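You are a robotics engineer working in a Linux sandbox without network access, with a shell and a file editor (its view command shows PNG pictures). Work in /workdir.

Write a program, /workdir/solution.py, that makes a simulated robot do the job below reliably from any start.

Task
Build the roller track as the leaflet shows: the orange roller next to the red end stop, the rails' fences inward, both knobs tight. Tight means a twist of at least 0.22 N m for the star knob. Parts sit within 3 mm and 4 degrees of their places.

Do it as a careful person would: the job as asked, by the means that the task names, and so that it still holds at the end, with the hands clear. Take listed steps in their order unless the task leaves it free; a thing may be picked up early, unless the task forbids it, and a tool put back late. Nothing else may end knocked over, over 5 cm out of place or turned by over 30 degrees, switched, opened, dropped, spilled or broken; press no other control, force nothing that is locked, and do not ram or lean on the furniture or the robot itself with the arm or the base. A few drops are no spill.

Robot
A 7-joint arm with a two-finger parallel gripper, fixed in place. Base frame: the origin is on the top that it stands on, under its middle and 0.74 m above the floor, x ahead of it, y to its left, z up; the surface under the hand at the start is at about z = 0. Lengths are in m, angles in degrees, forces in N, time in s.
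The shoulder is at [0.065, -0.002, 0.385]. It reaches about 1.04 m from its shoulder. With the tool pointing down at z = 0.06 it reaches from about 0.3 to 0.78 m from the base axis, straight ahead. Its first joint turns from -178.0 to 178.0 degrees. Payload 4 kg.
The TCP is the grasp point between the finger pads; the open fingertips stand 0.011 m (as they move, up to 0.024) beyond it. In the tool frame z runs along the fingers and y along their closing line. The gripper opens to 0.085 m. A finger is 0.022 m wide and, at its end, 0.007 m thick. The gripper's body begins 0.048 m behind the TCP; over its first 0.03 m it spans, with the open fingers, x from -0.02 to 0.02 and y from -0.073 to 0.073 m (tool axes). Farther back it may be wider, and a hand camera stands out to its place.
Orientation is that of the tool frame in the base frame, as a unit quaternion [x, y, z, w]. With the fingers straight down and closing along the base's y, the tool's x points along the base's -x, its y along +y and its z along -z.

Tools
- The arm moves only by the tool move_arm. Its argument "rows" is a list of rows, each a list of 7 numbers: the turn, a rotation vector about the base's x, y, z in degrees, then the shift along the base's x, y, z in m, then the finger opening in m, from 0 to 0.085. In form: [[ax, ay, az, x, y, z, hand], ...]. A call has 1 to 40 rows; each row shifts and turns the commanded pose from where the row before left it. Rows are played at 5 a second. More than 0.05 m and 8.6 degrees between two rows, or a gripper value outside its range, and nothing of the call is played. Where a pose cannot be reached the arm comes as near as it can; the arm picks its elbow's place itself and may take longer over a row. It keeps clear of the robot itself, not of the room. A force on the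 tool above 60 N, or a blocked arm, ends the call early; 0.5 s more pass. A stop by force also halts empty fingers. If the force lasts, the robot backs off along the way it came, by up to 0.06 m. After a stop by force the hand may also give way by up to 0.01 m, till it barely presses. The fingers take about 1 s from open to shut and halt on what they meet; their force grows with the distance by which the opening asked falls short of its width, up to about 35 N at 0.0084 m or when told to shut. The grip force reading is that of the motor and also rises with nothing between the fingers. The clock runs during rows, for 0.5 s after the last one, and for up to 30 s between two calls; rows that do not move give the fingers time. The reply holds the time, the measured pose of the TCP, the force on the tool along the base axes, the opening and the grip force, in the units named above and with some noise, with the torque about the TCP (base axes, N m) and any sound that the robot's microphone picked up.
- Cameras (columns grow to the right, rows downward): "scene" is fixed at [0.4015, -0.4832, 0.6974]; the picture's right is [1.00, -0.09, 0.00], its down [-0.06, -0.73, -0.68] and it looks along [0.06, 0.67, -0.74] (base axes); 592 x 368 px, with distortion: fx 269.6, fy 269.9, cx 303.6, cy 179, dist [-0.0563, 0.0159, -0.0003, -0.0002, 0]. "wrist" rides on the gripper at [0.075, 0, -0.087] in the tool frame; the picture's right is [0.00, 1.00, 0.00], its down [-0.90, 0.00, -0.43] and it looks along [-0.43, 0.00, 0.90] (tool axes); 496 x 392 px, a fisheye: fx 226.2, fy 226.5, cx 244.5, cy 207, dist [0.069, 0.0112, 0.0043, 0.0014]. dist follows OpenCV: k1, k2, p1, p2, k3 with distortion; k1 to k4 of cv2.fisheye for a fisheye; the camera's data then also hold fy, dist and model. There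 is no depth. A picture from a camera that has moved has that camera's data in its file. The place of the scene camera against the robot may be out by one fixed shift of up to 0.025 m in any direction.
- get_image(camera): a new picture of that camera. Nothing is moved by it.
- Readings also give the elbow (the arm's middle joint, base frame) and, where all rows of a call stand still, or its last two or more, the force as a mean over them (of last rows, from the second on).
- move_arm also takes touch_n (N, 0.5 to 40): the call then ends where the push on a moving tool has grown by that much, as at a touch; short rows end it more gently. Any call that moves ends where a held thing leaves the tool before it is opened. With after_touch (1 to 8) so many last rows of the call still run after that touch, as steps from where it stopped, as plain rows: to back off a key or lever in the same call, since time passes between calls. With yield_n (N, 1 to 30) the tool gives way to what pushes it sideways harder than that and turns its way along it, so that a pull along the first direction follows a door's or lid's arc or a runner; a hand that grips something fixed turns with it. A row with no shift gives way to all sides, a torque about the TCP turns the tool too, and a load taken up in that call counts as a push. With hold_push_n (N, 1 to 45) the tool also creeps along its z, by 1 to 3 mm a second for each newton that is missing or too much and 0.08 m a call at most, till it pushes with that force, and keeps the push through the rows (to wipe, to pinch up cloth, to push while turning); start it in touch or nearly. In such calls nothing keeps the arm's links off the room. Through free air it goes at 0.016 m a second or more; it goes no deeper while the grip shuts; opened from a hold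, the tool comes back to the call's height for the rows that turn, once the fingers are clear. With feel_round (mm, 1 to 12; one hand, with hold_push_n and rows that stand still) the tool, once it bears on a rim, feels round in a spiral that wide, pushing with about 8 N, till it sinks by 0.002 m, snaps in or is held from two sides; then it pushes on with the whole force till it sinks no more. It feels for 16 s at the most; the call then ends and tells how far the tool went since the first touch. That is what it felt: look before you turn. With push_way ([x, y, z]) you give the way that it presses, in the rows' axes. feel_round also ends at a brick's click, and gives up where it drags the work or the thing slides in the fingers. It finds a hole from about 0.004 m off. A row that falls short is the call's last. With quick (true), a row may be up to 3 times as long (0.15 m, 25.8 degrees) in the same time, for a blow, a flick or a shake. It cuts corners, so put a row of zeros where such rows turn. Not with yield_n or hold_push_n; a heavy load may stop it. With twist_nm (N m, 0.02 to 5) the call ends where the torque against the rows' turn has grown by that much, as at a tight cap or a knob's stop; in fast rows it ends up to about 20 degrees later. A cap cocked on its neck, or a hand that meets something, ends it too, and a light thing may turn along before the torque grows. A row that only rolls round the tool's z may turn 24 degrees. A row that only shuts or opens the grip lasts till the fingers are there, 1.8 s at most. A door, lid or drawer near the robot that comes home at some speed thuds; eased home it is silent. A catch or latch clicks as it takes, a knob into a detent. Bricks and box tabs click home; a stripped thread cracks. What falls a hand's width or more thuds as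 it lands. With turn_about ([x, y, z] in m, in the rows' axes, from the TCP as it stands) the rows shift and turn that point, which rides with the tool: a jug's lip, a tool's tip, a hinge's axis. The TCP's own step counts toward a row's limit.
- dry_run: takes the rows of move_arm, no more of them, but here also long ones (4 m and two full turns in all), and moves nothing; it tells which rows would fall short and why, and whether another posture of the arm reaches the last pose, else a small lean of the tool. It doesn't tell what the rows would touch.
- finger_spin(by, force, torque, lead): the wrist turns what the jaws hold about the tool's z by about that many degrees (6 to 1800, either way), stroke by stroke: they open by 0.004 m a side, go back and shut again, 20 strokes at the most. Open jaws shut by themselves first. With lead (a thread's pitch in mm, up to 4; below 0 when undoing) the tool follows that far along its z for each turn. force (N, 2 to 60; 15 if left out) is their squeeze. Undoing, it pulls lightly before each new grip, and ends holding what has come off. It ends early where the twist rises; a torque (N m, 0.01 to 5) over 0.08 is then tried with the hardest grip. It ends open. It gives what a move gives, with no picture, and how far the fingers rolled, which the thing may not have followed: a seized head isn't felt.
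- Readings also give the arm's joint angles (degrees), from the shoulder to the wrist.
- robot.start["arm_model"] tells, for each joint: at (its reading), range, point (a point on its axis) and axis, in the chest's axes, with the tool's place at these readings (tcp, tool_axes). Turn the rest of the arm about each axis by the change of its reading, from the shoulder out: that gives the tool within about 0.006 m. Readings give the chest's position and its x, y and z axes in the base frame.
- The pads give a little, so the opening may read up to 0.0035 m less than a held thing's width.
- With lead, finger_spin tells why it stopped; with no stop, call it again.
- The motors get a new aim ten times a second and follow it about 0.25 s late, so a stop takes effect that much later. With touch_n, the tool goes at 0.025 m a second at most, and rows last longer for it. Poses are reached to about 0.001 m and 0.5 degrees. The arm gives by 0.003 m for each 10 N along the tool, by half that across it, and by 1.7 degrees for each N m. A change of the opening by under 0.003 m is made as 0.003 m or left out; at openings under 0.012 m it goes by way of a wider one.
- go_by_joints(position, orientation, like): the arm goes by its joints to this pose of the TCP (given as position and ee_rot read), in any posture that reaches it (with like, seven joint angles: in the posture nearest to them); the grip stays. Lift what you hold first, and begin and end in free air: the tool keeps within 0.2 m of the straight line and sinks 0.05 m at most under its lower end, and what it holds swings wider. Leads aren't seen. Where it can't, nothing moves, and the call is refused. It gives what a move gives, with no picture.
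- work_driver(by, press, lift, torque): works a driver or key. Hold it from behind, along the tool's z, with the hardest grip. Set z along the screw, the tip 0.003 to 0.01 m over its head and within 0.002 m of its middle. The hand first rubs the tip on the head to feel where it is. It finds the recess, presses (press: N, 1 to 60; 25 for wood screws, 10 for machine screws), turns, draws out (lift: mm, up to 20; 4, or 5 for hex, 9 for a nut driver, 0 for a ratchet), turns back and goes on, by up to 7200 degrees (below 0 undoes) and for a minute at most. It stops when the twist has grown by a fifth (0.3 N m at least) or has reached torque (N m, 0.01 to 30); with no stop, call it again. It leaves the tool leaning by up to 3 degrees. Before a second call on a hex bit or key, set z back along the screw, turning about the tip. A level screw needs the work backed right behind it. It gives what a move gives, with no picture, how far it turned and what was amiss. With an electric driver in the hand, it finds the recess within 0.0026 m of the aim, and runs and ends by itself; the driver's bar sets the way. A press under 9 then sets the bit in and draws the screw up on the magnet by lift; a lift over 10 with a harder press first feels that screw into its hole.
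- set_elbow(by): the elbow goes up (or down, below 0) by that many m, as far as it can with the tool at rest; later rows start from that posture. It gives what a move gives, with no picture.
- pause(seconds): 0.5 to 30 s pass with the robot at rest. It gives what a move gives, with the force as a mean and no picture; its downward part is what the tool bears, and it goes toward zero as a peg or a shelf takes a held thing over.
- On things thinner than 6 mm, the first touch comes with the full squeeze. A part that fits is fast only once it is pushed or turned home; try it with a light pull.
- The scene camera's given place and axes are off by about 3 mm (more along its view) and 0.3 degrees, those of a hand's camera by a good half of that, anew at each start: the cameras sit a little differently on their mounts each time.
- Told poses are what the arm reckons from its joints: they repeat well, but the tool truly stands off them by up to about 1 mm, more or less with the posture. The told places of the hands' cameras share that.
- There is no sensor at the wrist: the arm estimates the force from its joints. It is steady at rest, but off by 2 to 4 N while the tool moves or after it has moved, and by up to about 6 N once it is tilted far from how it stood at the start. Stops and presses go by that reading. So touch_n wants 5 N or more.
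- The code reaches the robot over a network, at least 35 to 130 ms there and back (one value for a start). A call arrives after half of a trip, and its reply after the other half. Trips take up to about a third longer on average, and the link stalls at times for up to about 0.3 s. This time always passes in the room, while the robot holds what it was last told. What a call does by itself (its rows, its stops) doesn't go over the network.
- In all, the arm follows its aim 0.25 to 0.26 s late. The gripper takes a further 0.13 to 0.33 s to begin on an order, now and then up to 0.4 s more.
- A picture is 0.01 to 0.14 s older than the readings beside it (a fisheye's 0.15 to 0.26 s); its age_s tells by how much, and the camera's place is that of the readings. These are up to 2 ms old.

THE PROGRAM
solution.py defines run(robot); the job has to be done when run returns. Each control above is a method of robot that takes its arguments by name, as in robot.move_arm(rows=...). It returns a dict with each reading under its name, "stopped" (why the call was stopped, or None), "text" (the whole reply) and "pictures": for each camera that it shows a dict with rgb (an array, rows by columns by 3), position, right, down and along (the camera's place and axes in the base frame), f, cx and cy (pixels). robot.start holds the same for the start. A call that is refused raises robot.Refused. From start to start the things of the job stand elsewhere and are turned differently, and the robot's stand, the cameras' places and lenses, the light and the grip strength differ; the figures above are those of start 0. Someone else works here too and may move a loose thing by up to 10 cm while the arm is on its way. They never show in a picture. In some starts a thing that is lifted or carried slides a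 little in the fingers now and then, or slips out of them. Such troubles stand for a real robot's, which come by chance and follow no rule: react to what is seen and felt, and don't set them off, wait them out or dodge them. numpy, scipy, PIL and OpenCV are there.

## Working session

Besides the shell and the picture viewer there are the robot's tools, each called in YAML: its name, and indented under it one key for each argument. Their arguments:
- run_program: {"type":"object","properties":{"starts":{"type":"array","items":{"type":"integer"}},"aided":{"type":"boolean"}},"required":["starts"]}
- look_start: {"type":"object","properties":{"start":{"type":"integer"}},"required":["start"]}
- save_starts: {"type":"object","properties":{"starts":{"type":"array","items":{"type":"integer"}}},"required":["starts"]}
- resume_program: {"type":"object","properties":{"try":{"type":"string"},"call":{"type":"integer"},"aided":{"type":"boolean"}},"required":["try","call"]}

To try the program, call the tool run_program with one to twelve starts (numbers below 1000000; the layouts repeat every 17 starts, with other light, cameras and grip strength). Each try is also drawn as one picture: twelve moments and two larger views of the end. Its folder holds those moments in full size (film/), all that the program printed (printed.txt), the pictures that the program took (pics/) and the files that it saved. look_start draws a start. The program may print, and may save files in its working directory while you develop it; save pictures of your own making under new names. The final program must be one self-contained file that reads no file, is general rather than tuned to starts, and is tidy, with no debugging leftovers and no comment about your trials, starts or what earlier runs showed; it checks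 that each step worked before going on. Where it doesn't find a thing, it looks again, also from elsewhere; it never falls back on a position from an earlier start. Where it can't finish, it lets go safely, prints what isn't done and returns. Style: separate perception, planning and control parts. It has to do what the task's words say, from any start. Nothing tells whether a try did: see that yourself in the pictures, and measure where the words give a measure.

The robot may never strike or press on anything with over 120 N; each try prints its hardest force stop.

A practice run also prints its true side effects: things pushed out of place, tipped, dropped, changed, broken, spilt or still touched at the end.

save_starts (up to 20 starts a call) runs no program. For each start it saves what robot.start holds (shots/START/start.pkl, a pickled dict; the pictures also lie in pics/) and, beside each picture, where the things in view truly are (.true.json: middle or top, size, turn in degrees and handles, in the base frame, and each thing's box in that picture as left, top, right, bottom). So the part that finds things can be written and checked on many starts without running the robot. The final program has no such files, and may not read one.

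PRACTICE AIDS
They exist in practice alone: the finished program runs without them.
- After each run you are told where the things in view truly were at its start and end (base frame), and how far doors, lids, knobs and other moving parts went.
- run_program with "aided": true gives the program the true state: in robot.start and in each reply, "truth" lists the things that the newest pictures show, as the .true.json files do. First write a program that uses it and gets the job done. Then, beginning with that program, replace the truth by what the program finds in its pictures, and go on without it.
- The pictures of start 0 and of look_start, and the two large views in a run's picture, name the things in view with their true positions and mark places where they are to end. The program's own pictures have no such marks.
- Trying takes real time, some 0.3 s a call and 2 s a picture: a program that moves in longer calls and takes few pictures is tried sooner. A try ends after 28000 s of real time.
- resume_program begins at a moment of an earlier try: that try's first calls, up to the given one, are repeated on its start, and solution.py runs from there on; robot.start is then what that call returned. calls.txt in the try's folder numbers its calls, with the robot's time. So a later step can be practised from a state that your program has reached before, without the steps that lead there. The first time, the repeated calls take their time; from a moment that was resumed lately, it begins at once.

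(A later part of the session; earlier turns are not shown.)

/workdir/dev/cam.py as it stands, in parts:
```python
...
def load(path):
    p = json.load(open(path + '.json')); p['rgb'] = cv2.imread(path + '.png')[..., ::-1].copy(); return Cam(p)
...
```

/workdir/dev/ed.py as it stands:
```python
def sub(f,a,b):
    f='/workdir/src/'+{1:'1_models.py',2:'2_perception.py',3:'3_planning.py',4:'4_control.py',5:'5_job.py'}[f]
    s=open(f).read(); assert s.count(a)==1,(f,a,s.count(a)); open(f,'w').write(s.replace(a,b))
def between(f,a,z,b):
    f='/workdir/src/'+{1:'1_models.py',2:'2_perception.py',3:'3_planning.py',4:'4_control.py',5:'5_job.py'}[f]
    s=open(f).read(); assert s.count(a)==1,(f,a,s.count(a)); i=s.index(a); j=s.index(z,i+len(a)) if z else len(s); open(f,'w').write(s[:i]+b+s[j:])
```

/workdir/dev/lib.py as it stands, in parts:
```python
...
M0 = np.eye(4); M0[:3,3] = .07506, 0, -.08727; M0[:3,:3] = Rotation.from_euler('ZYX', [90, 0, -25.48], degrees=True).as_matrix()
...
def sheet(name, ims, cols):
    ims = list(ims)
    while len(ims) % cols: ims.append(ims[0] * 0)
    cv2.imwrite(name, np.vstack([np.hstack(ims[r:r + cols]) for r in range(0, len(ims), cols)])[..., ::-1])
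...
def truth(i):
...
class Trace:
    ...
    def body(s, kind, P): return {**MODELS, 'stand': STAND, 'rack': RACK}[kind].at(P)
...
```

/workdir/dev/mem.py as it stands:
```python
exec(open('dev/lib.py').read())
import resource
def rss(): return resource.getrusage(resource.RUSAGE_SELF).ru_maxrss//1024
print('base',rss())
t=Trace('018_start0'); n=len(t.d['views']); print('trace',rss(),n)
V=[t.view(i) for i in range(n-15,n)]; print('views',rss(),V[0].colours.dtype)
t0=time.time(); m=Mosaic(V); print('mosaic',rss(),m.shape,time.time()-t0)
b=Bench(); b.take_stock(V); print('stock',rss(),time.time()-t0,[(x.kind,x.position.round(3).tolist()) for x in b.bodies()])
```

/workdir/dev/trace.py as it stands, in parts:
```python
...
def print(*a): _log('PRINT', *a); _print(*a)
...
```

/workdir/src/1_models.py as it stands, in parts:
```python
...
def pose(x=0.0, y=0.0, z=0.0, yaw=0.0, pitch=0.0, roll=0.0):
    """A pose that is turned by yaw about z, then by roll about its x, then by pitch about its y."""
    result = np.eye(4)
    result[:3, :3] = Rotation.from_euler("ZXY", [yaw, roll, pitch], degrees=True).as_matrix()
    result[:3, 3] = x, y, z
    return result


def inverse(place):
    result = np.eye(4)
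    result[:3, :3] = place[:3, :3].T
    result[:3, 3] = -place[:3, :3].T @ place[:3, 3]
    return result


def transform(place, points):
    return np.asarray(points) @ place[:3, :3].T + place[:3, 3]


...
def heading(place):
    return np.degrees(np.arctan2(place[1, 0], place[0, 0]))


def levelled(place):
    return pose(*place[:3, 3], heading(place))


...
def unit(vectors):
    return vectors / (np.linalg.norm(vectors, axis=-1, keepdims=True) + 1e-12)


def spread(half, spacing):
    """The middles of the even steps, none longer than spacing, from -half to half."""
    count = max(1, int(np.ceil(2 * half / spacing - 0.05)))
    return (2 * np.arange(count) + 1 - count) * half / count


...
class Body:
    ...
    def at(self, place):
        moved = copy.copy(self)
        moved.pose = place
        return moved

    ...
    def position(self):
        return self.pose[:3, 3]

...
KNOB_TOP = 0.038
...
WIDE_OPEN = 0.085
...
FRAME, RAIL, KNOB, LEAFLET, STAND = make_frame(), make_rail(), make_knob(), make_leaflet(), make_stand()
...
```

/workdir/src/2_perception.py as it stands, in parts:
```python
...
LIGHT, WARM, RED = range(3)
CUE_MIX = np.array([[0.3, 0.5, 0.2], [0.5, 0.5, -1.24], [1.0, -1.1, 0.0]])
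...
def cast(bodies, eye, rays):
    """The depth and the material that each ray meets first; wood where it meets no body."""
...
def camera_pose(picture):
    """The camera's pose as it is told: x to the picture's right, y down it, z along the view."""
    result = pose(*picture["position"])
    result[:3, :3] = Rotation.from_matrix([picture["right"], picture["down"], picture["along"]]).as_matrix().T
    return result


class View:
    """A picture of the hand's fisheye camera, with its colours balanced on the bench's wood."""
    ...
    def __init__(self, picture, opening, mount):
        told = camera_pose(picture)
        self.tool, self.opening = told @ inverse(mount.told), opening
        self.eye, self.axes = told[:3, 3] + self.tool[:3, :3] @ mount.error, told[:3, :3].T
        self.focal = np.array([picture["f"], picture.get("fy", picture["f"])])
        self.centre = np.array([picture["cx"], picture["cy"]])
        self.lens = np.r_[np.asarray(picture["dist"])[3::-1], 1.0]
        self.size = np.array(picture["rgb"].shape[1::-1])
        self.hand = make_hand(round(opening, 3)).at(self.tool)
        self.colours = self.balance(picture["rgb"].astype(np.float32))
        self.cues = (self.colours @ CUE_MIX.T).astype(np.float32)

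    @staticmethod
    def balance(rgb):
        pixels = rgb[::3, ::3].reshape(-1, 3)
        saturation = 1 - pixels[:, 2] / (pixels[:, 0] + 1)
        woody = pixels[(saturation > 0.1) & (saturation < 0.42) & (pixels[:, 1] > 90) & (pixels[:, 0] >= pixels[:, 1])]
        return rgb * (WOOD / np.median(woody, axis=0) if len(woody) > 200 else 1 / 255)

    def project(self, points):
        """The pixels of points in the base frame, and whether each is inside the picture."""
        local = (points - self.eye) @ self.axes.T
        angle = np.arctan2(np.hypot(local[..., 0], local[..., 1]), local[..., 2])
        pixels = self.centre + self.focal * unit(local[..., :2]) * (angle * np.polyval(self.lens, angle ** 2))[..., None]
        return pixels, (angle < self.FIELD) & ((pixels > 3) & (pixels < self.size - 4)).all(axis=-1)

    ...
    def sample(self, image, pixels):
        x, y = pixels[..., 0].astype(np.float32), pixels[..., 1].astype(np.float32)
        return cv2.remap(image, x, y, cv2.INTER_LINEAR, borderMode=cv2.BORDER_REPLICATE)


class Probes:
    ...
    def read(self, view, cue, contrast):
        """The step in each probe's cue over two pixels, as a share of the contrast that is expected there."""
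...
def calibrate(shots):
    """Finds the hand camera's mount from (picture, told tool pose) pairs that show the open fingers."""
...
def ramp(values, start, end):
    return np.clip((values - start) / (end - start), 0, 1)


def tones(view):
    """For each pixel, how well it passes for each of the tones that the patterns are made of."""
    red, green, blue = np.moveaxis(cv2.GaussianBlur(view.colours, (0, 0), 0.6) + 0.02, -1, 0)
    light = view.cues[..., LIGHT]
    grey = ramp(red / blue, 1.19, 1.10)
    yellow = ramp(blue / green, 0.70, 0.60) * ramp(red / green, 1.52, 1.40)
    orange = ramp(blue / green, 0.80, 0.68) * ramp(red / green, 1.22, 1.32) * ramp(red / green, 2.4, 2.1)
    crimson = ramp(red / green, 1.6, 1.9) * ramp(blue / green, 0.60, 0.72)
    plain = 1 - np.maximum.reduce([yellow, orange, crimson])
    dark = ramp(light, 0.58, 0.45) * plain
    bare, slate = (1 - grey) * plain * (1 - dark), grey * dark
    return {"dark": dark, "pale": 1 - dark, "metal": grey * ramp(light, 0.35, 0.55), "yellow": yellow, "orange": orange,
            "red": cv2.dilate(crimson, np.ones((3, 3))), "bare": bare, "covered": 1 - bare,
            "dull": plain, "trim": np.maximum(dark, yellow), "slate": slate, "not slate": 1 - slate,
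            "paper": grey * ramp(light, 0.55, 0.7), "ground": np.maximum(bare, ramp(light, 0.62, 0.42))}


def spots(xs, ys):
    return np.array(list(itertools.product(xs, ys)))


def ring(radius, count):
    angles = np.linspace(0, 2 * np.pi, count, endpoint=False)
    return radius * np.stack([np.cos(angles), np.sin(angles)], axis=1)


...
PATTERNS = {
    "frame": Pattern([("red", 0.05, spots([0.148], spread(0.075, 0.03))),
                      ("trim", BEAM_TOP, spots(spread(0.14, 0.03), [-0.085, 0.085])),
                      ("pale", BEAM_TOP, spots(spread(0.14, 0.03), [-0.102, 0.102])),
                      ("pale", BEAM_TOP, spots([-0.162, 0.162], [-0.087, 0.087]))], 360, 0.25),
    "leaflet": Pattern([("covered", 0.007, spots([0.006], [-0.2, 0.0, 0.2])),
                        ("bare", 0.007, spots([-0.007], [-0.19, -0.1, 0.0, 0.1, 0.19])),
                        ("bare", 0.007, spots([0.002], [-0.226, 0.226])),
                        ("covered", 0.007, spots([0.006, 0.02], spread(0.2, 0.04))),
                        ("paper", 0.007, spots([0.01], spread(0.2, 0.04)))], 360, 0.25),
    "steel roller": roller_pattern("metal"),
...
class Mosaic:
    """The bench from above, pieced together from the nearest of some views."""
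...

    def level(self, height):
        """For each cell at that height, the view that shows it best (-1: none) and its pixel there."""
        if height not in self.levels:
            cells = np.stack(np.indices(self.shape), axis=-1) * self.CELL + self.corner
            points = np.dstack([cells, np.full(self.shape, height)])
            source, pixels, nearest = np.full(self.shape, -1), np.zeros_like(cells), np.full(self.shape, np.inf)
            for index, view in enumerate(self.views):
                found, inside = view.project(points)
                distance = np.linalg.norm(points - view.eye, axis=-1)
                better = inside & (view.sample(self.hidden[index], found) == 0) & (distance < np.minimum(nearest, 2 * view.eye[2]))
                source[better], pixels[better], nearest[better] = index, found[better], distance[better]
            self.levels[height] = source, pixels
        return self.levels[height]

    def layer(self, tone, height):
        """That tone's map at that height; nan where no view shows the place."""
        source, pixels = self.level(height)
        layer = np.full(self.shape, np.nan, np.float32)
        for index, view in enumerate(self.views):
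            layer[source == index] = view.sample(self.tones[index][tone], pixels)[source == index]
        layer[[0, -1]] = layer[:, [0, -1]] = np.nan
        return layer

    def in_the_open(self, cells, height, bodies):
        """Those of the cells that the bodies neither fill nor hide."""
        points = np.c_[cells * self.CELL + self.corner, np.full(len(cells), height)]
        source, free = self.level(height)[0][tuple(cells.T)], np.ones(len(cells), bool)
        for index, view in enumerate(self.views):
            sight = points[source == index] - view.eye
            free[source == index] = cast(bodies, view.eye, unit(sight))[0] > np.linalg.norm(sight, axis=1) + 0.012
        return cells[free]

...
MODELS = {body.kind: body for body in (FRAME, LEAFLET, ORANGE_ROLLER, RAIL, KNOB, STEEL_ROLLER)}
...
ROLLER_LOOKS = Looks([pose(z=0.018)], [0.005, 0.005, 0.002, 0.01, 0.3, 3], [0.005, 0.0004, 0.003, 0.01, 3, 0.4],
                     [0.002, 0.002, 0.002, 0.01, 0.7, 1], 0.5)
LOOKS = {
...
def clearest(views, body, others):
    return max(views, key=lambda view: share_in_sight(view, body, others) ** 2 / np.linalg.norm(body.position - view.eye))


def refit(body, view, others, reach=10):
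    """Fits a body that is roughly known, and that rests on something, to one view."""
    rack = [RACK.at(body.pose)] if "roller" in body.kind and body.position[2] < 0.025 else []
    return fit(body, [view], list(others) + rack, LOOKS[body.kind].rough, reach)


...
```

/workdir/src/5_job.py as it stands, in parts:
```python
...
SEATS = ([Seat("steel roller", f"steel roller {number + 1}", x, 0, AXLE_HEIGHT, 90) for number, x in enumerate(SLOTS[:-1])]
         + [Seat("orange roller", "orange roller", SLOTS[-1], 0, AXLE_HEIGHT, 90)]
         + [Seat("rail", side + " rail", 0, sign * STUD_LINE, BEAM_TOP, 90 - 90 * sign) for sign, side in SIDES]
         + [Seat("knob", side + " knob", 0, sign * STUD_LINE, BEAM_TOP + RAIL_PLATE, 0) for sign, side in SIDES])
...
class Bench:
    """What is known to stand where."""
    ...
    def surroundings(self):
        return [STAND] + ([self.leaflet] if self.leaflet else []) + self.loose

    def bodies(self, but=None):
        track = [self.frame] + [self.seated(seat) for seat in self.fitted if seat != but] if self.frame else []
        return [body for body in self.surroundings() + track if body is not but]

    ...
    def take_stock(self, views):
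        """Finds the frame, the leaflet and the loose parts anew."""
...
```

View /workdir/m1.png

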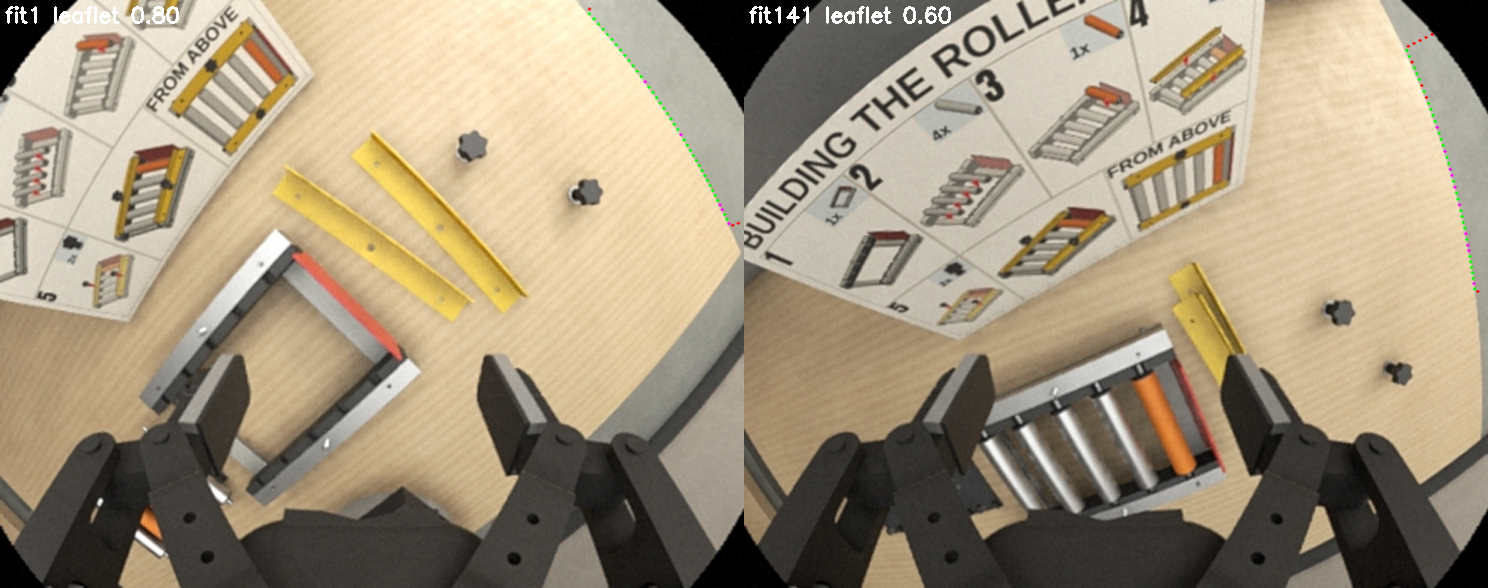

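```bash
cd /workdir && python3 - <<'E'
exec(open('/workdir/dev/ed.py').read())
sub(2,'''                        ("bare", 0.007, spots([0.002], [-0.226, 0.226])),
''','''                        ("bare", 0.007, spots([0.002], [-0.226, 0.226])),
                        ("bare", 0.007, spots([0.02, 0.035], [-0.245, 0.245])),
''')
sub(2,'''        self.colours = self.balance(picture["rgb"].astype(np.float32))
        self.cues = (self.colours @ CUE_MIX.T).astype(np.float32)
''','''        self.colours = self.balance(picture["rgb"].astype(float)).astype(np.float32)
        self.cues = (self.colours @ CUE_MIX.T).astype(np.float32)
''')
between(2,'def tones(view):','def spots','''def tones(view):
    """For each pixel, how well (0 to 255) it passes for each of the tones that the patterns are made of."""
    red, green, blue = np.moveaxis(cv2.GaussianBlur(view.colours, (0, 0), 0.6) + 0.02, -1, 0)
    light = view.cues[..., LIGHT]
    grey = ramp(red / blue, 1.19, 1.10)
    yellow = ramp(blue / green, 0.70, 0.60) * ramp(red / green, 1.52, 1.40)
    orange = ramp(blue / green, 0.80, 0.68) * ramp(red / green, 1.22, 1.32) * ramp(red / green, 2.4, 2.1)
    crimson = ramp(red / green, 1.6, 1.9) * ramp(blue / green, 0.60, 0.72)
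    plain = 1 - np.maximum.reduce([yellow, orange, crimson])
    dark = ramp(light, 0.58, 0.45) * plain
    bare, slate = (1 - grey) * plain * (1 - dark), grey * dark
    maps = {"dark": dark, "pale": 1 - dark, "metal": grey * ramp(light, 0.35, 0.55), "yellow": yellow, "orange": orange,
            "red": cv2.dilate(crimson, np.ones((3, 3))), "bare": bare, "covered": 1 - bare,
            "dull": plain, "trim": np.maximum(dark, yellow), "slate": slate, "not slate": 1 - slate,
            "paper": grey * ramp(light, 0.55, 0.7), "ground": np.maximum(bare, ramp(light, 0.62, 0.42))}
    return {tone: np.rint(255 * share).astype(np.uint8) for tone, share in maps.items()}


''')
between(2,'    def level(self, height):','    def in_the_open','''    def level(self, height):
        """For each cell at that height, the view that shows it best (-1: none) and its pixel there."""
        if height not in self.levels:
            source, nearest = np.full(self.shape, -1, np.int8), np.full(self.shape, np.inf)
            pixels = np.zeros((*self.shape, 2), np.float32)
            for index, view in enumerate(self.views):
                low, high = np.clip((view.eye[:2] + [[-1.5], [1.5]] * view.eye[2:] - self.corner) / self.CELL, 0, self.shape).astype(int)
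                patch = tuple(map(slice, low, high))
                cells = np.moveaxis(np.mgrid[patch], 0, -1) * self.CELL + self.corner
                points = np.dstack([cells, np.full(high - low, height)])
                found, inside = view.project(points)
                distance = np.linalg.norm(points - view.eye, axis=-1)
                better = inside & (view.sample(self.hidden[index], found) == 0) & (distance < nearest[patch])
                source[patch][better], pixels[patch][better], nearest[patch][better] = index, found[better], distance[better]
            self.levels[height] = source, pixels
        return self.levels[height]

    def layer(self, tone, height):
        """That tone's map at that height; nan where no view shows the place."""
        source, pixels = self.level(height)
        layer = np.full(self.shape, np.nan, np.float32)
        for index, view in enumerate(self.views):
            layer[source == index] = view.sample(self.tones[index][tone], pixels)[source == index] / 255
        layer[[0, -1]] = layer[:, [0, -1]] = np.nan
        return layer

''')
E
python3 dev/mem.py
python3 - <<'E'
exec(open('dev/lib.py').read())
for run in sorted(glob.glob('runs/01[5-8]_*/trace.pkl')):
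    t=Trace(run.split('/')[1]); T=truth(int(run.split('/')[1].split('start')[1]))['leaflet'][0]
    ok=[f[7] for f in t.fits if f[1]=='leaflet' and np.hypot(*(f[3][:2,3]-T[:2]))<.015]; bad=[f[7] for f in t.fits if f[1]=='leaflet' and np.hypot(*(f[3][:2,3]-T[:2]))>.05]
    print(run.split('/')[1], '%.2f'%min(ok), '%.2f'%max(bad+[0]), end=' | ')
E
```

```text
base 82
trace 107 62
views 182 float32
mosaic 238 [728 826] 0.781005859375
stock 370 25.31173825263977 [('stand', [0.0, 0.0, 0.0]), ('leaflet', [0.542, 0.238, 0.002]), ('rail', [0.388, 0.016, 0.0]), ('knob', [0.414, -0.284, 0.0]), ('knob', [0.332, -0.224, 0.0]), ('frame', [0.332, 0.2, 0.0])]
015_start103 0.94 0.41 | 015_start104 1.00 0.00 | 015_start105 1.00 0.00 | 015_start108 1.00 0.00 | 015_start109 1.00 0.00 | 015_start110 1.00 0.00 | 015_start111 1.00 0.00 | 015_start112 0.99 0.00 | 015_start113 1.00 0.00 | 015_start114 0.90 0.00 | 015_start115 0.92 0.00 | 015_start116 1.00 0.00 | 016_start208 0.81 0.62 | 016_start216 0.21 0.50 | 017_start204 1.00 0.00 | 017_start205 0.94 0.00 | 017_start206 1.00 0.00 | 017_start207 1.00 0.00 | 017_start209 0.75 0.64 | 017_start210 1.00 0.00 | 017_start211 1.00 0.00 | 017_start212 0.75 0.57 | 017_start213 1.00 0.00 | Traceback (most recent call last):
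  File "<stdin>", line 5, in <module>
ValueError: min() iterable argument is empty
```

```bash
cd /workdir && cat > dev/s1.py <<'E'
# re-run take_stock on the first survey of each traced run
exec(open('dev/lib.py').read())
runs=sorted(glob.glob('runs/%s_*/trace.pkl'%sys.argv[1]))
_f=fit; log=[]
def fit(*a,**k):
    r=_f(*a,**k); log.append(r); return r
for run in runs:
    name=run.split('/')[1]; t=Trace(name); T=truth(int(name.split('start')[1])); log.clear()
    V=[t.view(i) for i in range(5,10)]; b=Bench(); t0=time.time(); b.take_stock(V); out=[]
    for k in MODELS:
        found=[x for x in b.bodies() if x.kind==k]
        e=[min([np.hypot(*(x.position[:2]-p[:2])) for x in found]+[9]) for p in T[k]]
        good=[r.support for r in log if r.body.kind==k and any(r.body.pose is x.pose or np.allclose(r.body.position,x.position) for x in found)]
        bad=[r.support for r in log if r.body.kind==k and min(np.hypot(*(r.body.position[:2]-p[:2])) for p in T[k])>.03]
        out.append('%s %s s%.2f/%.2f'%(k[:2],'%.0f'%(max(e)*1000) if max(e)<.012 else 'MISS(%.0f)'%(max(e)*1000),min(good+[1]),max(bad+[0])))
    print(name,'%.0fs'%(time.time()-t0),' | '.join(out),flush=True)
E
grep stock runs/017_start214/trace.txt runs/016_start216/trace.txt | cut -c1-120; python3 -c "
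exec(open('dev/lib.py').read())
print(truth(214)['leaflet'],truth(216)['leaflet'])"; (python3 dev/s1.py '01[56]' > /tmp/a.txt &  python3 dev/s1.py '01[78]' > /tmp/b.txt; wait); cat /tmp/a.txt /tmp/b.txt
```

```text
runs/017_start214/trace.txt:    stock 13.2s [('orange roller', 0.33, 0.583, 0.019, 180), ('rail', 0.351, -0.094, -0.0, -
runs/017_start214/trace.txt:    stock 21.9s [('leaflet', 0.57, 0.895, -0.0, 90), ('orange roller', 0.331, 0.582, 0.022, 
runs/016_start216/trace.txt:    stock 13.1s [('leaflet', 0.474, 0.181, 0.001, 17), ('orange roller', 0.279, 0.53, 0.02, 
runs/016_start216/trace.txt:    stock 9.9s [('leaflet', 0.474, 0.181, 0.001, 17), ('rail', 0.273, -0.184, -0.0, 2), ('kn
[array([ 0.54,  0.27, -6.  ])] [array([ 0.48,  0.18, 17.  ])]
015_start103 18s fr 2 s0.92/0.00 | le 4 s0.94/0.00 | or 2 s0.84/0.00 | ra 6 s0.81/0.00 | kn 2 s0.96/0.00 | st 4 s0.52/0.23
015_start104 16s fr 1 s0.96/0.00 | le 4 s1.00/0.00 | or 2 s0.87/0.00 | ra 4 s0.81/0.00 | kn 3 s0.94/0.00 | st 5 s0.54/0.09
015_start105 13s fr 1 s0.96/0.00 | le 4 s1.00/0.00 | or 1 s0.81/0.00 | ra 4 s0.88/0.00 | kn 2 s0.97/0.00 | st 1 s0.71/0.20
015_start108 9s fr 3 s0.97/0.00 | le 3 s1.00/0.00 | or 2 s0.93/0.00 | ra 3 s0.98/0.00 | kn 3 s0.97/0.00 | st 4 s0.69/0.12
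015_start109 10s fr 2 s0.95/0.00 | le 6 s1.00/0.00 | or 3 s0.83/0.00 | ra 6 s0.88/0.00 | kn 2 s0.95/0.00 | st 3 s0.56/0.10
015_start110 7s fr 2 s0.97/0.00 | le 3 s1.00/0.00 | or 2 s0.88/0.00 | ra 7 s0.85/0.00 | kn 2 s0.96/0.00 | st 5 s0.79/0.22
015_start111 8s fr 3 s0.97/0.00 | le 5 s1.00/0.00 | or 2 s0.88/0.00 | ra 8 s0.82/0.00 | kn 3 s1.00/0.00 | st 5 s0.72/0.13
015_start112 12s fr 2 s0.97/0.00 | le 7 s0.99/0.00 | or 3 s0.78/0.00 | ra 5 s0.75/0.00 | kn 2 s0.93/0.00 | st 3 s0.65/0.13
015_start113 13s fr 2 s0.96/0.00 | le 3 s1.00/0.00 | or 2 s0.88/0.00 | ra 5 s0.92/0.00 | kn 1 s0.97/0.00 | st 3 s0.73/0.00
015_start114 14s fr 2 s0.96/0.00 | le 3 s0.90/0.00 | or 1 s0.93/0.00 | ra 3 s0.89/0.00 | kn 2 s0.97/0.00 | st 1 s0.80/0.17
015_start115 14s fr 1 s0.97/0.00 | le 4 s0.92/0.00 | or 1 s0.88/0.00 | ra 4 s0.88/0.00 | kn 2 s0.96/0.00 | st 1 s0.78/0.12
015_start116 15s fr 1 s0.97/0.00 | le 4 s1.00/0.00 | or 2 s0.92/0.00 | ra 5 s0.96/0.00 | kn 2 s0.96/0.00 | st 2 s0.81/0.18
016_start208 15s fr 2 s0.97/0.00 | le 4 s0.95/0.00 | or 3 s0.83/0.00 | ra 6 s0.94/0.00 | kn 3 s0.75/0.46 | st 5 s0.77/0.16
016_start216 11s fr 2 s0.94/0.00 | le 5 s0.79/0.18 | or 2 s0.84/0.00 | ra 4 s0.87/0.00 | kn 1 s0.96/0.00 | st 1 s0.76/0.00
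017_start204 16s fr 2 s0.97/0.00 | le 6 s1.00/0.00 | or 3 s0.88/0.00 | ra 5 s0.79/0.00 | kn 1 s1.00/0.00 | st 3 s0.73/0.14
017_start205 16s fr 2 s0.96/0.00 | le 3 s0.94/0.00 | or 2 s0.84/0.00 | ra 5 s0.89/0.00 | kn 2 s0.99/0.00 | st 3 s0.79/0.13
017_start206 15s fr 3 s0.97/0.00 | le 3 s1.00/0.00 | or 2 s0.80/0.00 | ra 6 s0.82/0.00 | kn 2 s0.97/0.00 | st 4 s0.68/0.13
017_start207 11s fr 1 s0.97/0.00 | le 4 s1.00/0.00 | or 2 s0.84/0.00 | ra 4 s0.91/0.00 | kn 1 s0.97/0.00 | st 2 s0.64/0.19
017_start209 10s fr 2 s0.90/0.00 | le 5 s0.78/0.00 | or 3 s0.93/0.00 | ra 6 s0.85/0.00 | kn 2 s0.97/0.00 | st 2 s0.72/0.10
017_start210 7s fr 3 s0.97/0.00 | le 3 s1.00/0.00 | or 2 s0.94/0.00 | ra 5 s0.93/0.00 | kn 3 s0.98/0.00 | st 5 s0.70/0.12
017_start211 8s fr 1 s0.95/0.00 | le 4 s1.00/0.00 | or 1 s0.82/0.00 | ra 3 s0.92/0.00 | kn 2 s0.99/0.00 | st 4 s0.62/0.00
017_start212 13s fr 1 s0.98/0.00 | le 4 s0.82/0.19 | or 1 s0.84/0.00 | ra 5 s0.80/0.00 | kn 1 s0.97/0.00 | st 3 s0.76/0.20
017_start213 17s fr 2 s0.97/0.00 | le 5 s1.00/0.00 | or 2 s0.89/0.00 | ra 6 s0.91/0.00 | kn 1 s0.99/0.00 | st 2 s0.81/0.16
017_start214 16s fr 2 s0.96/0.00 | le 5 s1.00/0.37 | or 2 s0.82/0.00 | ra 6 s0.92/0.00 | kn 2 s0.98/0.00 | st 2 s0.63/0.13
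017_start215 15s fr 2 s0.93/0.00 | le 3 s1.00/0.00 | or 1 s0.77/0.00 | ra 5 s0.77/0.00 | kn 2 s0.84/0.48 | st MISS(57) s0.55/0.11
017_start225 12s fr 2 s0.95/0.00 | le 5 s0.93/0.00 | or 3 s0.87/0.00 | ra 7 s0.96/0.00 | kn 3 s0.98/0.00 | st 10 s0.63/0.21
018_start0 12s fr 2 s0.98/0.00 | le 2 s1.00/0.00 | or 3 s0.91/0.00 | ra 4 s0.78/0.00 | kn 1 s0.98/0.00 | st 2 s0.82/0.21
018_start10 10s fr 2 s0.98/0.00 | le 7 s1.00/0.00 | or 3 s0.91/0.00 | ra 5 s0.92/0.00 | kn 2 s0.97/0.00 | st 3 s0.81/0.18
018_start4 10s fr 2 s0.97/0.00 | le 6 s0.96/0.00 | or 1 s0.87/0.00 | ra 6 s0.98/0.00 | kn 3 s0.94/0.00 | st 4 s0.81/0.19
018_start6 11s fr 2 s0.89/0.00 | le 3 s1.00/0.00 | or 2 s0.88/0.00 | ra 5 s0.93/0.00 | kn MISS(9000) s1.00/0.45 | st 2 s0.60/0.32
018_start9 9s fr 3 s0.96/0.00 | le 4 s1.00/0.00 | or 4 s0.75/0.00 | ra 6 s0.75/0.00 | kn 2 s1.00/0.00 | st 4 s0.61/0.09
```

```bash
cd /workdir && cat > dev/s2.py <<'E'
exec(open('dev/lib.py').read())
for run in sorted(glob.glob('runs/01[5-8]_*/trace.pkl')):
    name=run.split('/')[1]; t=Trace(name); T=truth(int(name.split('start')[1])); V=[t.view(i) for i in range(5,10)]; out=[]
    for x,y,a in T['knob']:
        p=np.array([[x,y,KNOB_TOP]]); vs=[v for v in V if v.project(p)[1][0] and not np.isfinite(cast([v.hand],v.eye,unit(p-v.eye))[0][0])]
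        v=min(vs,key=lambda v:np.linalg.norm(v.eye-p)); c=v.sample(v.colours,v.project(p+np.c_[ring(.005,6),np.zeros(6)])[0][None])[0].mean(0)+.02
        sh=v.sample(v.colours,v.project(p+np.c_[ring(.03,12),np.zeros(12)])[0][None])[0]+.02; sh=sh[sh[:,1].argmin()]
        out.append('top %.2f r/b %.2f  ring %.2f r/b %.2f'%(c[1],c[0]/c[2],sh[1],sh[0]/sh[2]))
    print(name,*out,sep=' | ')
E
python3 dev/s2.py
```

```text
015_start103 | top 0.43 r/b 0.95  ring 0.71 r/b 1.31 | top 0.38 r/b 0.94  ring 0.61 r/b 1.37
015_start104 | top 0.50 r/b 0.95  ring 0.63 r/b 1.21 | top 0.42 r/b 0.94  ring 0.72 r/b 1.31
015_start105 | top 0.40 r/b 0.96  ring 0.59 r/b 1.26 | top 0.49 r/b 0.97  ring 0.61 r/b 1.33
015_start108 | top 0.44 r/b 0.96  ring 0.61 r/b 1.37 | top 0.44 r/b 0.95  ring 0.60 r/b 1.34
015_start109 | top 0.41 r/b 0.95  ring 0.59 r/b 1.35 | top 0.46 r/b 0.96  ring 0.73 r/b 1.30
015_start110 | top 0.48 r/b 1.01  ring 0.60 r/b 1.33 | top 0.45 r/b 1.00  ring 0.69 r/b 1.36
015_start111 | top 0.38 r/b 0.98  ring 0.60 r/b 1.32 | top 0.43 r/b 0.98  ring 0.70 r/b 1.34
015_start112 | top 0.49 r/b 0.96  ring 0.61 r/b 1.33 | top 0.39 r/b 0.96  ring 0.63 r/b 1.28
015_start113 | top 0.45 r/b 0.96  ring 0.55 r/b 1.29 | top 0.47 r/b 0.96  ring 0.75 r/b 1.29
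015_start114 | top 0.45 r/b 0.95  ring 0.63 r/b 1.32 | top 0.41 r/b 0.95  ring 0.58 r/b 1.36
015_start115 | top 0.46 r/b 0.96  ring 0.61 r/b 1.35 | top 0.49 r/b 0.96  ring 0.63 r/b 1.32
015_start116 | top 0.47 r/b 0.96  ring 0.60 r/b 1.31 | top 0.41 r/b 0.95  ring 0.68 r/b 1.34
016_start208 | top 0.37 r/b 0.93  ring 0.27 r/b 0.99 | top 0.47 r/b 0.94  ring 0.52 r/b 1.37
016_start216 | top 0.45 r/b 0.92  ring 0.68 r/b 1.29 | top 0.41 r/b 0.91  ring 0.58 r/b 1.41
017_start204 | top 0.41 r/b 0.96  ring 0.65 r/b 1.40 | top 0.46 r/b 0.94  ring 0.68 r/b 1.33
017_start205 | top 0.46 r/b 0.96  ring 0.71 r/b 1.30 | top 0.38 r/b 0.93  ring 0.62 r/b 1.37
017_start206 | top 0.48 r/b 1.01  ring 0.63 r/b 1.30 | top 0.43 r/b 0.98  ring 0.73 r/b 1.31
017_start207 | top 0.42 r/b 0.94  ring 0.62 r/b 1.22 | top 0.48 r/b 0.95  ring 0.63 r/b 1.33
017_start209 | top 0.48 r/b 0.97  ring 0.75 r/b 1.32 | top 0.43 r/b 0.96  ring 0.71 r/b 1.35
017_start210 | top 0.41 r/b 0.97  ring 0.65 r/b 1.37 | top 0.41 r/b 0.98  ring 0.63 r/b 1.35
017_start211 | top 0.39 r/b 0.94  ring 0.57 r/b 1.32 | top 0.47 r/b 0.96  ring 0.69 r/b 1.31
017_start212 | top 0.45 r/b 0.97  ring 0.58 r/b 1.39 | top 0.43 r/b 0.97  ring 0.72 r/b 1.31
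017_start213 | top 0.37 r/b 0.94  ring 0.60 r/b 1.32 | top 0.40 r/b 0.95  ring 0.69 r/b 1.34
017_start214 | top 0.42 r/b 0.96  ring 0.56 r/b 1.33 | top 0.42 r/b 0.96  ring 0.59 r/b 1.32
017_start215 | top 0.45 r/b 0.97  ring 0.67 r/b 1.23 | top 0.46 r/b 0.96  ring 0.75 r/b 1.30
017_start225 | top 0.34 r/b 0.96  ring 0.28 r/b 1.06 | top 0.44 r/b 0.97  ring 0.52 r/b 1.44
018_start0 | top 0.41 r/b 0.98  ring 0.63 r/b 1.33 | top 0.47 r/b 1.00  ring 0.65 r/b 1.30
018_start10 | top 0.47 r/b 0.96  ring 0.58 r/b 1.38 | top 0.39 r/b 0.95  ring 0.59 r/b 1.28
018_start4 | top 0.38 r/b 0.95  ring 0.25 r/b 1.02 | top 0.46 r/b 0.95  ring 0.55 r/b 1.35
018_start6 | top 0.51 r/b 1.03  ring 0.61 r/b 1.39 | top 0.51 r/b 1.00  ring 0.64 r/b 1.34
018_start9 | top 0.40 r/b 0.99  ring 0.62 r/b 1.34 | top 0.42 r/b 0.99  ring 0.69 r/b 1.35
```

```bash
cd /workdir && python3 - <<'E'
exec(open('/workdir/dev/ed.py').read())
sub(2,'bare, slate = (1 - grey) * plain * (1 - dark), grey * dark','bare, slate = (1 - grey) * plain * (1 - dark), grey * ramp(light, 0.70, 0.58)')
sub(2,'[0.002, 0.002, 0.002, 0.01, 0.7, 1], 0.5)','[0.002, 0.002, 0.002, 0.01, 0.7, 1], 0.42)')
E
cat >> dev/lib.py <<'E'
def picviews(run, after=8):
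    """groups of survey views of a run, from its pics folder"""
    groups=[[]]
    for k,f in enumerate(sorted(glob.glob(f'/workdir/runs/{run}/pics/*_wrist.png'))):
        j=json.load(open(f[:-3]+'json'))
        if j['position'][2]>.38 and k>0: j['rgb']=cv2.imread(f)[...,::-1].copy(); groups[-1].append(j)
        elif groups[-1]: groups.append([])
    m=calibrate([(p,camera_pose(p)@inverse(M0)) for p in groups[0][:5]]); out=[]
    for g in groups:
        V=[View(p,WIDE_OPEN,m) for p in g]
        for v,p in zip(V,g): v.rgb=p['rgb']
        if V: out.append(V)
    return out
def bench_with(n):
    b=Bench()
    for s in SEATS[:n]: b.fitted[s]=pose(s.x,s.y,s.z,s.yaw)
    return b
E
cat > dev/x0.py <<'E'
exec(open('dev/lib.py').read())
C={}
for run,kind in [('018_start%d'%i,'rail') for i in (0,5,6,8,9,15)]+[('018_start%d'%i,'knob') for i in (1,2,3,7)]+[('014_start5','knob'),('015_start111','knob')]:
    G=picviews(run); V=G[-1][:15]; b=bench_with(5 if kind=='rail' else 7); b.take_stock(V[:10])
    print(run,[len(g) for g in G],[(x.kind,x.position.round(3).tolist(),round(heading(x.pose))) for x in b.surroundings()[1:]],flush=True)
    C[run]=(kind,b.frame.pose,b.leaflet.pose,[(x.kind,x.pose) for x in b.loose])
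pickle.dump(C,open('dev/strays.pkl','wb'))
E
python3 dev/x0.py
```

```text
018_start0 [5, 15] [('leaflet', [0.543, 0.238, 0.001], 4), ('rail', [0.389, 0.015, 0.0], 18), ('knob', [0.332, -0.225, 0.0], 4), ('knob', [0.415, -0.285, 0.0], -17)]
018_start5 [5, 15] [('leaflet', [0.459, 0.192, 0.0], -4), ('rail', [0.286, -0.131, -0.0], -7), ('knob', [0.25, -0.332, 0.0], -21), ('knob', [0.394, -0.348, 0.0], -20)]
018_start6 [5, 5, 15] [('leaflet', [0.53, -0.789, 0.0], -90), ('knob', [0.361, -0.48, -0.0], 6), ('knob', [0.218, -0.563, -0.0], -7)]
018_start8 [5, 5, 5] [('leaflet', [0.496, 0.251, 0.002], -2), ('rail', [0.292, -0.028, 0.0], 3), ('rail', [0.359, 0.119, 0.0], 4), ('knob', [0.255, -0.19, -0.0], 31), ('knob', [0.392, -0.116, -0.0], -22)]
018_start9 [5, 15] [('leaflet', [0.555, 0.13, 0.001], 8), ('rail', [0.396, -0.181, -0.0], -13), ('knob', [0.154, -0.342, -0.0], -17), ('knob', [0.362, -0.349, -0.0], -5)]
018_start15 [5, 15] [('leaflet', [0.385, -0.393, 0.002], -44), ('rail', [0.133, -0.301, -0.0], -43), ('knob', [0.097, -0.616, -0.0], 4), ('knob', [-0.103, -0.354, 0.0], -10)]
018_start1 [5, 5] [('leaflet', [0.432, 0.233, 0.001], 2), ('knob', [0.26, -0.322, -0.0], 5)]
018_start2 [5, 10] [('leaflet', [0.486, 0.373, -0.001], 10), ('knob', [0.276, -0.17, -0.0], 24)]
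018_start3 [5, 10] [('leaflet', [0.527, 0.281, 0.002], 3), ('knob', [0.329, -0.179, -0.0], 12)]
018_start7 [5, 5] [('leaflet', [0.526, 0.161, -0.0], 11), ('knob', [0.19, -0.305, -0.0], -10)]
014_start5 [5, 15, 15, 15, 15] [('leaflet', [0.458, 0.191, 0.002], -4), ('knob', [0.25, -0.327, -0.0], -20)]
015_start111 [5, 5, 5, 5] [('leaflet', [0.553, 0.13, -0.001], 8), ('knob', [0.424, -0.121, -0.0], 56)]
```

```bash
cd /workdir && python3 - <<'E'
exec(open('/workdir/dev/ed.py').read())
sub(2,'''                        ("bare", 0.007, spots([0.02, 0.035], [-0.245, 0.245])),
''','''                        ("bare", 0.007, spots([0.02, 0.04, 0.06], [-0.25])),
                        ("bare", 0.007, spots([0.02, 0.04, 0.06], [0.25])),
''')
E
(python3 dev/x0.py > /tmp/a.txt &  python3 dev/s1.py '01[678]' > /tmp/b.txt; wait); cut -c1-90 /tmp/a.txt; cat /tmp/b.txt
```

```text
018_start0 [5, 15] [('leaflet', [0.543, 0.238, 0.001], 4), ('rail', [0.389, 0.015, 0.0], 1
018_start5 [5, 15] [('leaflet', [0.459, 0.192, 0.0], -4), ('rail', [0.286, -0.131, -0.0], 
018_start6 [5, 5, 15] [('knob', [0.361, -0.48, -0.0], 6), ('knob', [0.218, -0.563, -0.0], 
016_start208 20s fr 2 s0.97/0.00 | le 4 s0.95/0.00 | or 3 s0.83/0.00 | ra 6 s0.94/0.00 | kn 3 s0.75/0.46 | st 5 s0.77/0.16
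016_start216 14s fr 2 s0.94/0.00 | le 5 s0.79/0.18 | or 2 s0.84/0.00 | ra 4 s0.87/0.00 | kn 1 s0.96/0.00 | st 1 s0.76/0.00
017_start204 10s fr 2 s0.97/0.00 | le 6 s1.00/0.00 | or 3 s0.88/0.00 | ra 5 s0.79/0.00 | kn 1 s1.00/0.00 | st 3 s0.73/0.14
017_start205 14s fr 2 s0.96/0.00 | le 3 s0.94/0.00 | or 2 s0.84/0.00 | ra 5 s0.89/0.00 | kn 2 s0.99/0.00 | st 3 s0.79/0.13
017_start206 11s fr 3 s0.97/0.00 | le 3 s1.00/0.00 | or 2 s0.80/0.00 | ra 6 s0.82/0.00 | kn 2 s0.97/0.00 | st 4 s0.68/0.13
017_start207 11s fr 1 s0.97/0.00 | le 4 s1.00/0.00 | or 2 s0.84/0.00 | ra 4 s0.91/0.00 | kn 2 s0.97/0.00 | st 2 s0.64/0.19
017_start209 10s fr 2 s0.90/0.00 | le 5 s0.76/0.00 | or 3 s0.93/0.00 | ra 6 s0.85/0.00 | kn 2 s0.97/0.00 | st 2 s0.72/0.10
017_start210 11s fr 3 s0.97/0.00 | le 3 s1.00/0.00 | or 2 s0.94/0.00 | ra 5 s0.93/0.00 | kn 3 s0.98/0.00 | st 5 s0.70/0.12
017_start211 14s fr 1 s0.95/0.00 | le 4 s1.00/0.00 | or 1 s0.82/0.00 | ra 3 s0.92/0.00 | kn 2 s0.99/0.00 | st 4 s0.62/0.00
017_start212 11s fr 1 s0.98/0.00 | le 4 s0.82/0.53 | or 1 s0.84/0.00 | ra 5 s0.80/0.00 | kn 1 s0.97/0.00 | st 3 s0.76/0.20
017_start213 10s fr 2 s0.97/0.00 | le 5 s1.00/0.00 | or 2 s0.89/0.00 | ra 6 s0.91/0.00 | kn 1 s0.99/0.00 | st 2 s0.81/0.16
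017_start214 12s fr 2 s0.96/0.00 | le MISS(9000) s1.00/0.16 | or 2 s0.82/0.00 | ra 6 s0.92/0.00 | kn 2 s0.98/0.00 | st 2 s0.63/0.13
017_start215 6s fr 2 s0.93/0.00 | le 3 s1.00/0.00 | or 1 s0.77/0.00 | ra 5 s0.77/0.00 | kn 2 s0.84/0.48 | st 2 s0.50/0.11
017_start225 6s fr 2 s0.95/0.00 | le 5 s0.93/0.00 | or 3 s0.87/0.00 | ra 7 s0.96/0.00 | kn 3 s0.98/0.00 | st 10 s0.63/0.21
018_start0 15s fr 2 s0.98/0.00 | le 2 s1.00/0.00 | or 3 s0.91/0.00 | ra 4 s0.78/0.00 | kn 1 s0.98/0.00 | st 2 s0.82/0.21
018_start10 15s fr 2 s0.98/0.00 | le 7 s0.99/0.00 | or 3 s0.91/0.00 | ra 5 s0.92/0.00 | kn 2 s0.95/0.00 | st 3 s0.81/0.19
018_start4 15s fr 2 s0.97/0.00 | le 6 s0.96/0.00 | or 1 s0.87/0.00 | ra 6 s0.98/0.00 | kn 3 s0.94/0.00 | st 4 s0.81/0.19
018_start6 12s fr 2 s0.89/0.00 | le 3 s1.00/0.00 | or 2 s0.88/0.00 | ra 5 s0.93/0.00 | kn 2 s0.96/0.00 | st 2 s0.60/0.32
018_start9 16s fr 3 s0.96/0.00 | le 4 s1.00/0.00 | or 4 s0.75/0.00 | ra 6 s0.75/0.00 | kn 2 s1.00/0.00 | st 4 s0.61/0.09Traceback (most recent call last):
  File "/workdir/dev/x0.py", line 6, in <module>
    C[run]=(kind,b.frame.pose,b.leaflet.pose,[(x.kind,x.pose) for x in b.loose])
                              ^^^^^^^^^^^^^^
AttributeError: 'NoneType' object has no attribute 'pose'
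```

```bash
cd /workdir && cat > dev/s3.py <<'E'
exec(open('dev/lib.py').read())
def groups(V,P,kind):
    m=Mosaic(V); out=[]
    for tone,h,pts in PATTERNS[kind].groups:
        L=m.layer(tone,h); c=np.rint((transform(P,np.c_[pts,np.zeros(len(pts))])[:,:2]-m.corner)/m.CELL).astype(int); x=L[tuple(c.T)]
        out.append('%s %.2f%s'%(tone,np.nan_to_num(x,nan=.7).mean(),'?'*min(3,int(np.isnan(x).sum()))))
    return m,out
ims=[]
for name,rng in (('017_start214',range(5,10)),('018_start6',range(45,55)),('016_start216',range(5,10)),('017_start209',range(5,10)),('017_start212',range(5,10)),('017_start204',range(5,10))):
    t=Trace(name); T=truth(int(name.split('start')[1]))['leaflet'][0]; V=[t.view(i) for i in rng]; g=LEAFLET.at(pose(T[0],T[1],0,T[2])); r=refit(g,clearest(V,g,[]),[])
    m,o=groups(V,levelled(r.body.pose),'leaflet'); print(name,round(r.support,2),o)
    if len(ims)<2:
        c=((T[:2]-m.corner)/m.CELL).astype(int); s=np.s_[c[0]-60:c[0]+80,c[1]-130:c[1]+130]
        ims.append(cv2.resize((np.nan_to_num(np.dstack([m.layer('bare',.007),m.layer('paper',.007),m.layer('dark',.007)]),nan=.5)[s]*255).astype(np.uint8)[::-1,::-1],None,fx=3,fy=3))
sheet('m1.png',ims,1)
E
python3 dev/s3.py
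```

```text
017_start214 1.0 ['covered 0.72', 'bare 1.00', 'bare 1.00', 'bare 1.00', 'bare 1.00', 'covered 0.66', 'paper 0.49']
018_start6 1.0 ['covered 0.61', 'bare 1.00', 'bare 1.00', 'bare 0.81', 'bare 1.00', 'covered 0.62', 'paper 0.52']
016_start216 0.79 ['covered 0.94', 'bare 1.00', 'bare 1.00', 'bare 1.00', 'bare 1.00', 'covered 0.72', 'paper 0.64']
017_start209 0.76 ['covered 0.93', 'bare 1.00', 'bare 1.00', 'bare 1.00', 'bare 1.00', 'covered 0.75', 'paper 0.67']
017_start212 0.82 ['covered 1.00', 'bare 1.00', 'bare 1.00', 'bare 1.00', 'bare 0.89', 'covered 0.83', 'paper 0.70']
017_start204 1.0 ['covered 1.00', 'bare 1.00', 'bare 1.00', 'bare 1.00', 'bare 1.00', 'covered 0.96', 'paper 0.70']
```

View /workdir/m1.png

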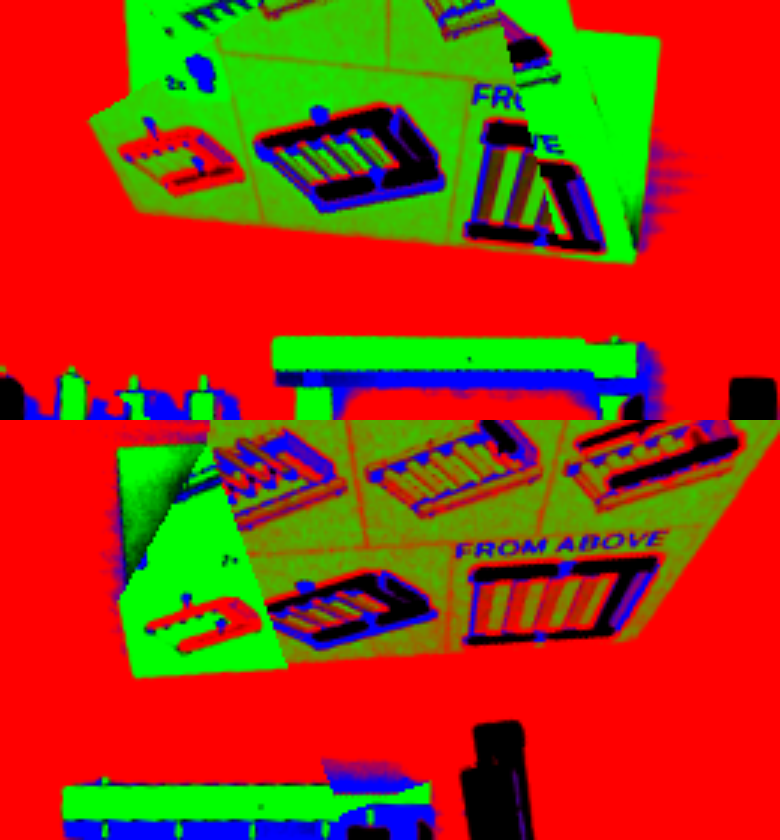

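```bash
cd /workdir && python3 - <<'E'
exec(open('/workdir/dev/ed.py').read())
sub(2,'    grey = ramp(red / blue, 1.19, 1.10)\n','    grey, greyish = ramp(red / blue, 1.19, 1.10), ramp(red / blue, 1.26, 1.16)\n')
sub(2,'"covered": 1 - bare,','"covered": np.maximum(1 - bare, greyish),')
sub(2,'"paper": grey * ramp','"paper": greyish * ramp')
sub(2,'spots([0.01], spread(0.2, 0.04)))], 360, 0.25)','spots([0.01], spread(0.2, 0.04)))], 360, 0.15)')
E
(python3 dev/x0.py > /tmp/a.txt;  python3 dev/s1.py '015' > /tmp/c.txt) & python3 dev/s1.py '01[678]' > /tmp/b.txt; wait; cut -c1-90 /tmp/a.txt; cat /tmp/b.txt /tmp/c.txt | cut -d'|' -f1,2,5,6
```

```text
018_start0 [5, 15] [('leaflet', [0.543, 0.238, 0.001], 4), ('rail', [0.389, 0.015, 0.0], 1
018_start5 [5, 15] [('leaflet', [0.458, 0.191, 0.002], -4), ('rail', [0.286, -0.131, -0.0]
018_start6 [5, 5, 15] [('leaflet', [0.551, -0.207, 0.001], 4), ('knob', [0.361, -0.48, -0.
018_start8 [5, 5, 5] [('leaflet', [0.498, 0.246, 0.001], -2), ('rail', [0.292, -0.028, 0.0
018_start9 [5, 15] [('leaflet', [0.555, 0.13, 0.001], 8), ('rail', [0.396, -0.181, -0.0], 
018_start15 [5, 15] [('leaflet', [0.385, -0.393, 0.002], -44), ('rail', [0.133, -0.301, -0
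018_start1 [5, 5] [('knob', [0.26, -0.322, -0.0], 5)]
016_start208 17s fr 2 s0.97/0.00 | le 4 s0.94/0.00 | kn 3 s0.75/0.46 | st 5 s0.77/0.16
016_start216 14s fr 2 s0.94/0.00 | le 5 s0.80/0.49 | kn 1 s0.96/0.00 | st 1 s0.76/0.00
017_start204 13s fr 2 s0.97/0.00 | le 6 s1.00/0.00 | kn 1 s1.00/0.00 | st 3 s0.73/0.14
017_start205 14s fr 2 s0.96/0.00 | le 3 s0.94/0.00 | kn 2 s0.99/0.00 | st 3 s0.79/0.13
017_start206 17s fr 3 s0.97/0.00 | le 3 s1.00/0.00 | kn 2 s0.97/0.00 | st 4 s0.68/0.13
017_start207 17s fr 1 s0.97/0.00 | le 4 s1.00/0.00 | kn 2 s0.97/0.00 | st 2 s0.64/0.19
017_start209 20s fr 2 s0.90/0.00 | le 5 s0.78/0.11 | kn 2 s0.97/0.00 | st 2 s0.72/0.10
017_start210 19s fr 3 s0.97/0.00 | le 3 s1.00/0.00 | kn 3 s0.98/0.00 | st 5 s0.70/0.12
017_start211 15s fr 1 s0.95/0.00 | le 4 s1.00/0.00 | kn 2 s0.99/0.00 | st 4 s0.62/0.00
017_start212 17s fr 1 s0.98/0.00 | le 4 s0.82/0.53 | kn 1 s0.97/0.00 | st 3 s0.76/0.20
017_start213 19s fr 2 s0.97/0.00 | le 5 s1.00/0.00 | kn 1 s0.99/0.00 | st 2 s0.81/0.16
017_start214 21s fr 2 s0.96/0.00 | le 5 s1.00/0.00 | kn 2 s0.98/0.00 | st 2 s0.63/0.13
017_start215 15s fr 2 s0.93/0.00 | le 4 s1.00/0.00 | kn 2 s0.84/0.48 | st 2 s0.50/0.11
017_start225 10s fr 2 s0.95/0.00 | le 5 s0.93/0.00 | kn 3 s0.98/0.00 | st 10 s0.63/0.21
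018_start0 8s fr 2 s0.98/0.00 | le 2 s1.00/0.00 | kn 1 s0.98/0.00 | st 2 s0.82/0.21
018_start10 8s fr 2 s0.98/0.00 | le 7 s0.99/0.00 | kn 2 s0.95/0.00 | st 3 s0.81/0.19
018_start4 12s fr 2 s0.97/0.00 | le 6 s0.97/0.00 | kn 3 s0.94/0.00 | st 4 s0.81/0.19
018_start6 12s fr 2 s0.89/0.00 | le 3 s1.00/0.00 | kn 2 s0.96/0.00 | st 2 s0.60/0.32
018_start9 12s fr 3 s0.96/0.00 | le 5 s1.00/0.00 | kn 2 s1.00/0.00 | st 4 s0.61/0.09
015_start103 20s fr 2 s0.92/0.00 | le 4 s0.91/0.00 | kn 2 s0.96/0.00 | st 4 s0.52/0.23
015_start104 17s fr 1 s0.96/0.00 | le 4 s1.00/0.00 | kn 3 s0.94/0.00 | st 5 s0.54/0.09
015_start105 21s fr 1 s0.96/0.00 | le 4 s1.00/0.00 | kn 2 s0.97/0.00 | st 1 s0.71/0.20
015_start108 18s fr 3 s0.97/0.00 | le 3 s1.00/0.00 | kn 3 s0.97/0.00 | st 4 s0.69/0.12
015_start109 12s fr 2 s0.95/0.00 | le 6 s1.00/0.00 | kn 2 s0.95/0.00 | st 3 s0.56/0.10
015_start110 9s fr 2 s0.97/0.00 | le 3 s1.00/0.00 | kn 2 s0.96/0.00 | st 5 s0.79/0.22
015_start111 9s fr 3 s0.97/0.00 | le 4 s1.00/0.00 | kn 3 s1.00/0.00 | st 5 s0.72/0.13
015_start112 7s fr 2 s0.97/0.00 | le 7 s0.99/0.00 | kn 2 s0.93/0.00 | st 3 s0.65/0.13
015_start113 10s fr 2 s0.96/0.00 | le 3 s1.00/0.00 | kn 1 s0.97/0.00 | st 3 s0.73/0.00
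015_start114 14s fr 2 s0.96/0.00 | le 3 s0.91/0.00 | kn 2 s0.97/0.00 | st 1 s0.80/0.17
015_start115 12s fr 1 s0.97/0.00 | le 4 s0.89/0.00 | kn 2 s0.96/0.00 | st 1 s0.78/0.12
015_start116 12s fr 1 s0.97/0.00 | le 4 s1.00/0.00 | kn 2 s0.96/0.00 | st 2 s0.81/0.18Traceback (most recent call last):
  File "/workdir/dev/x0.py", line 6, in <module>
    C[run]=(kind,b.frame.pose,b.leaflet.pose,[(x.kind,x.pose) for x in b.loose])
                              ^^^^^^^^^^^^^^
AttributeError: 'NoneType' object has no attribute 'pose'
```

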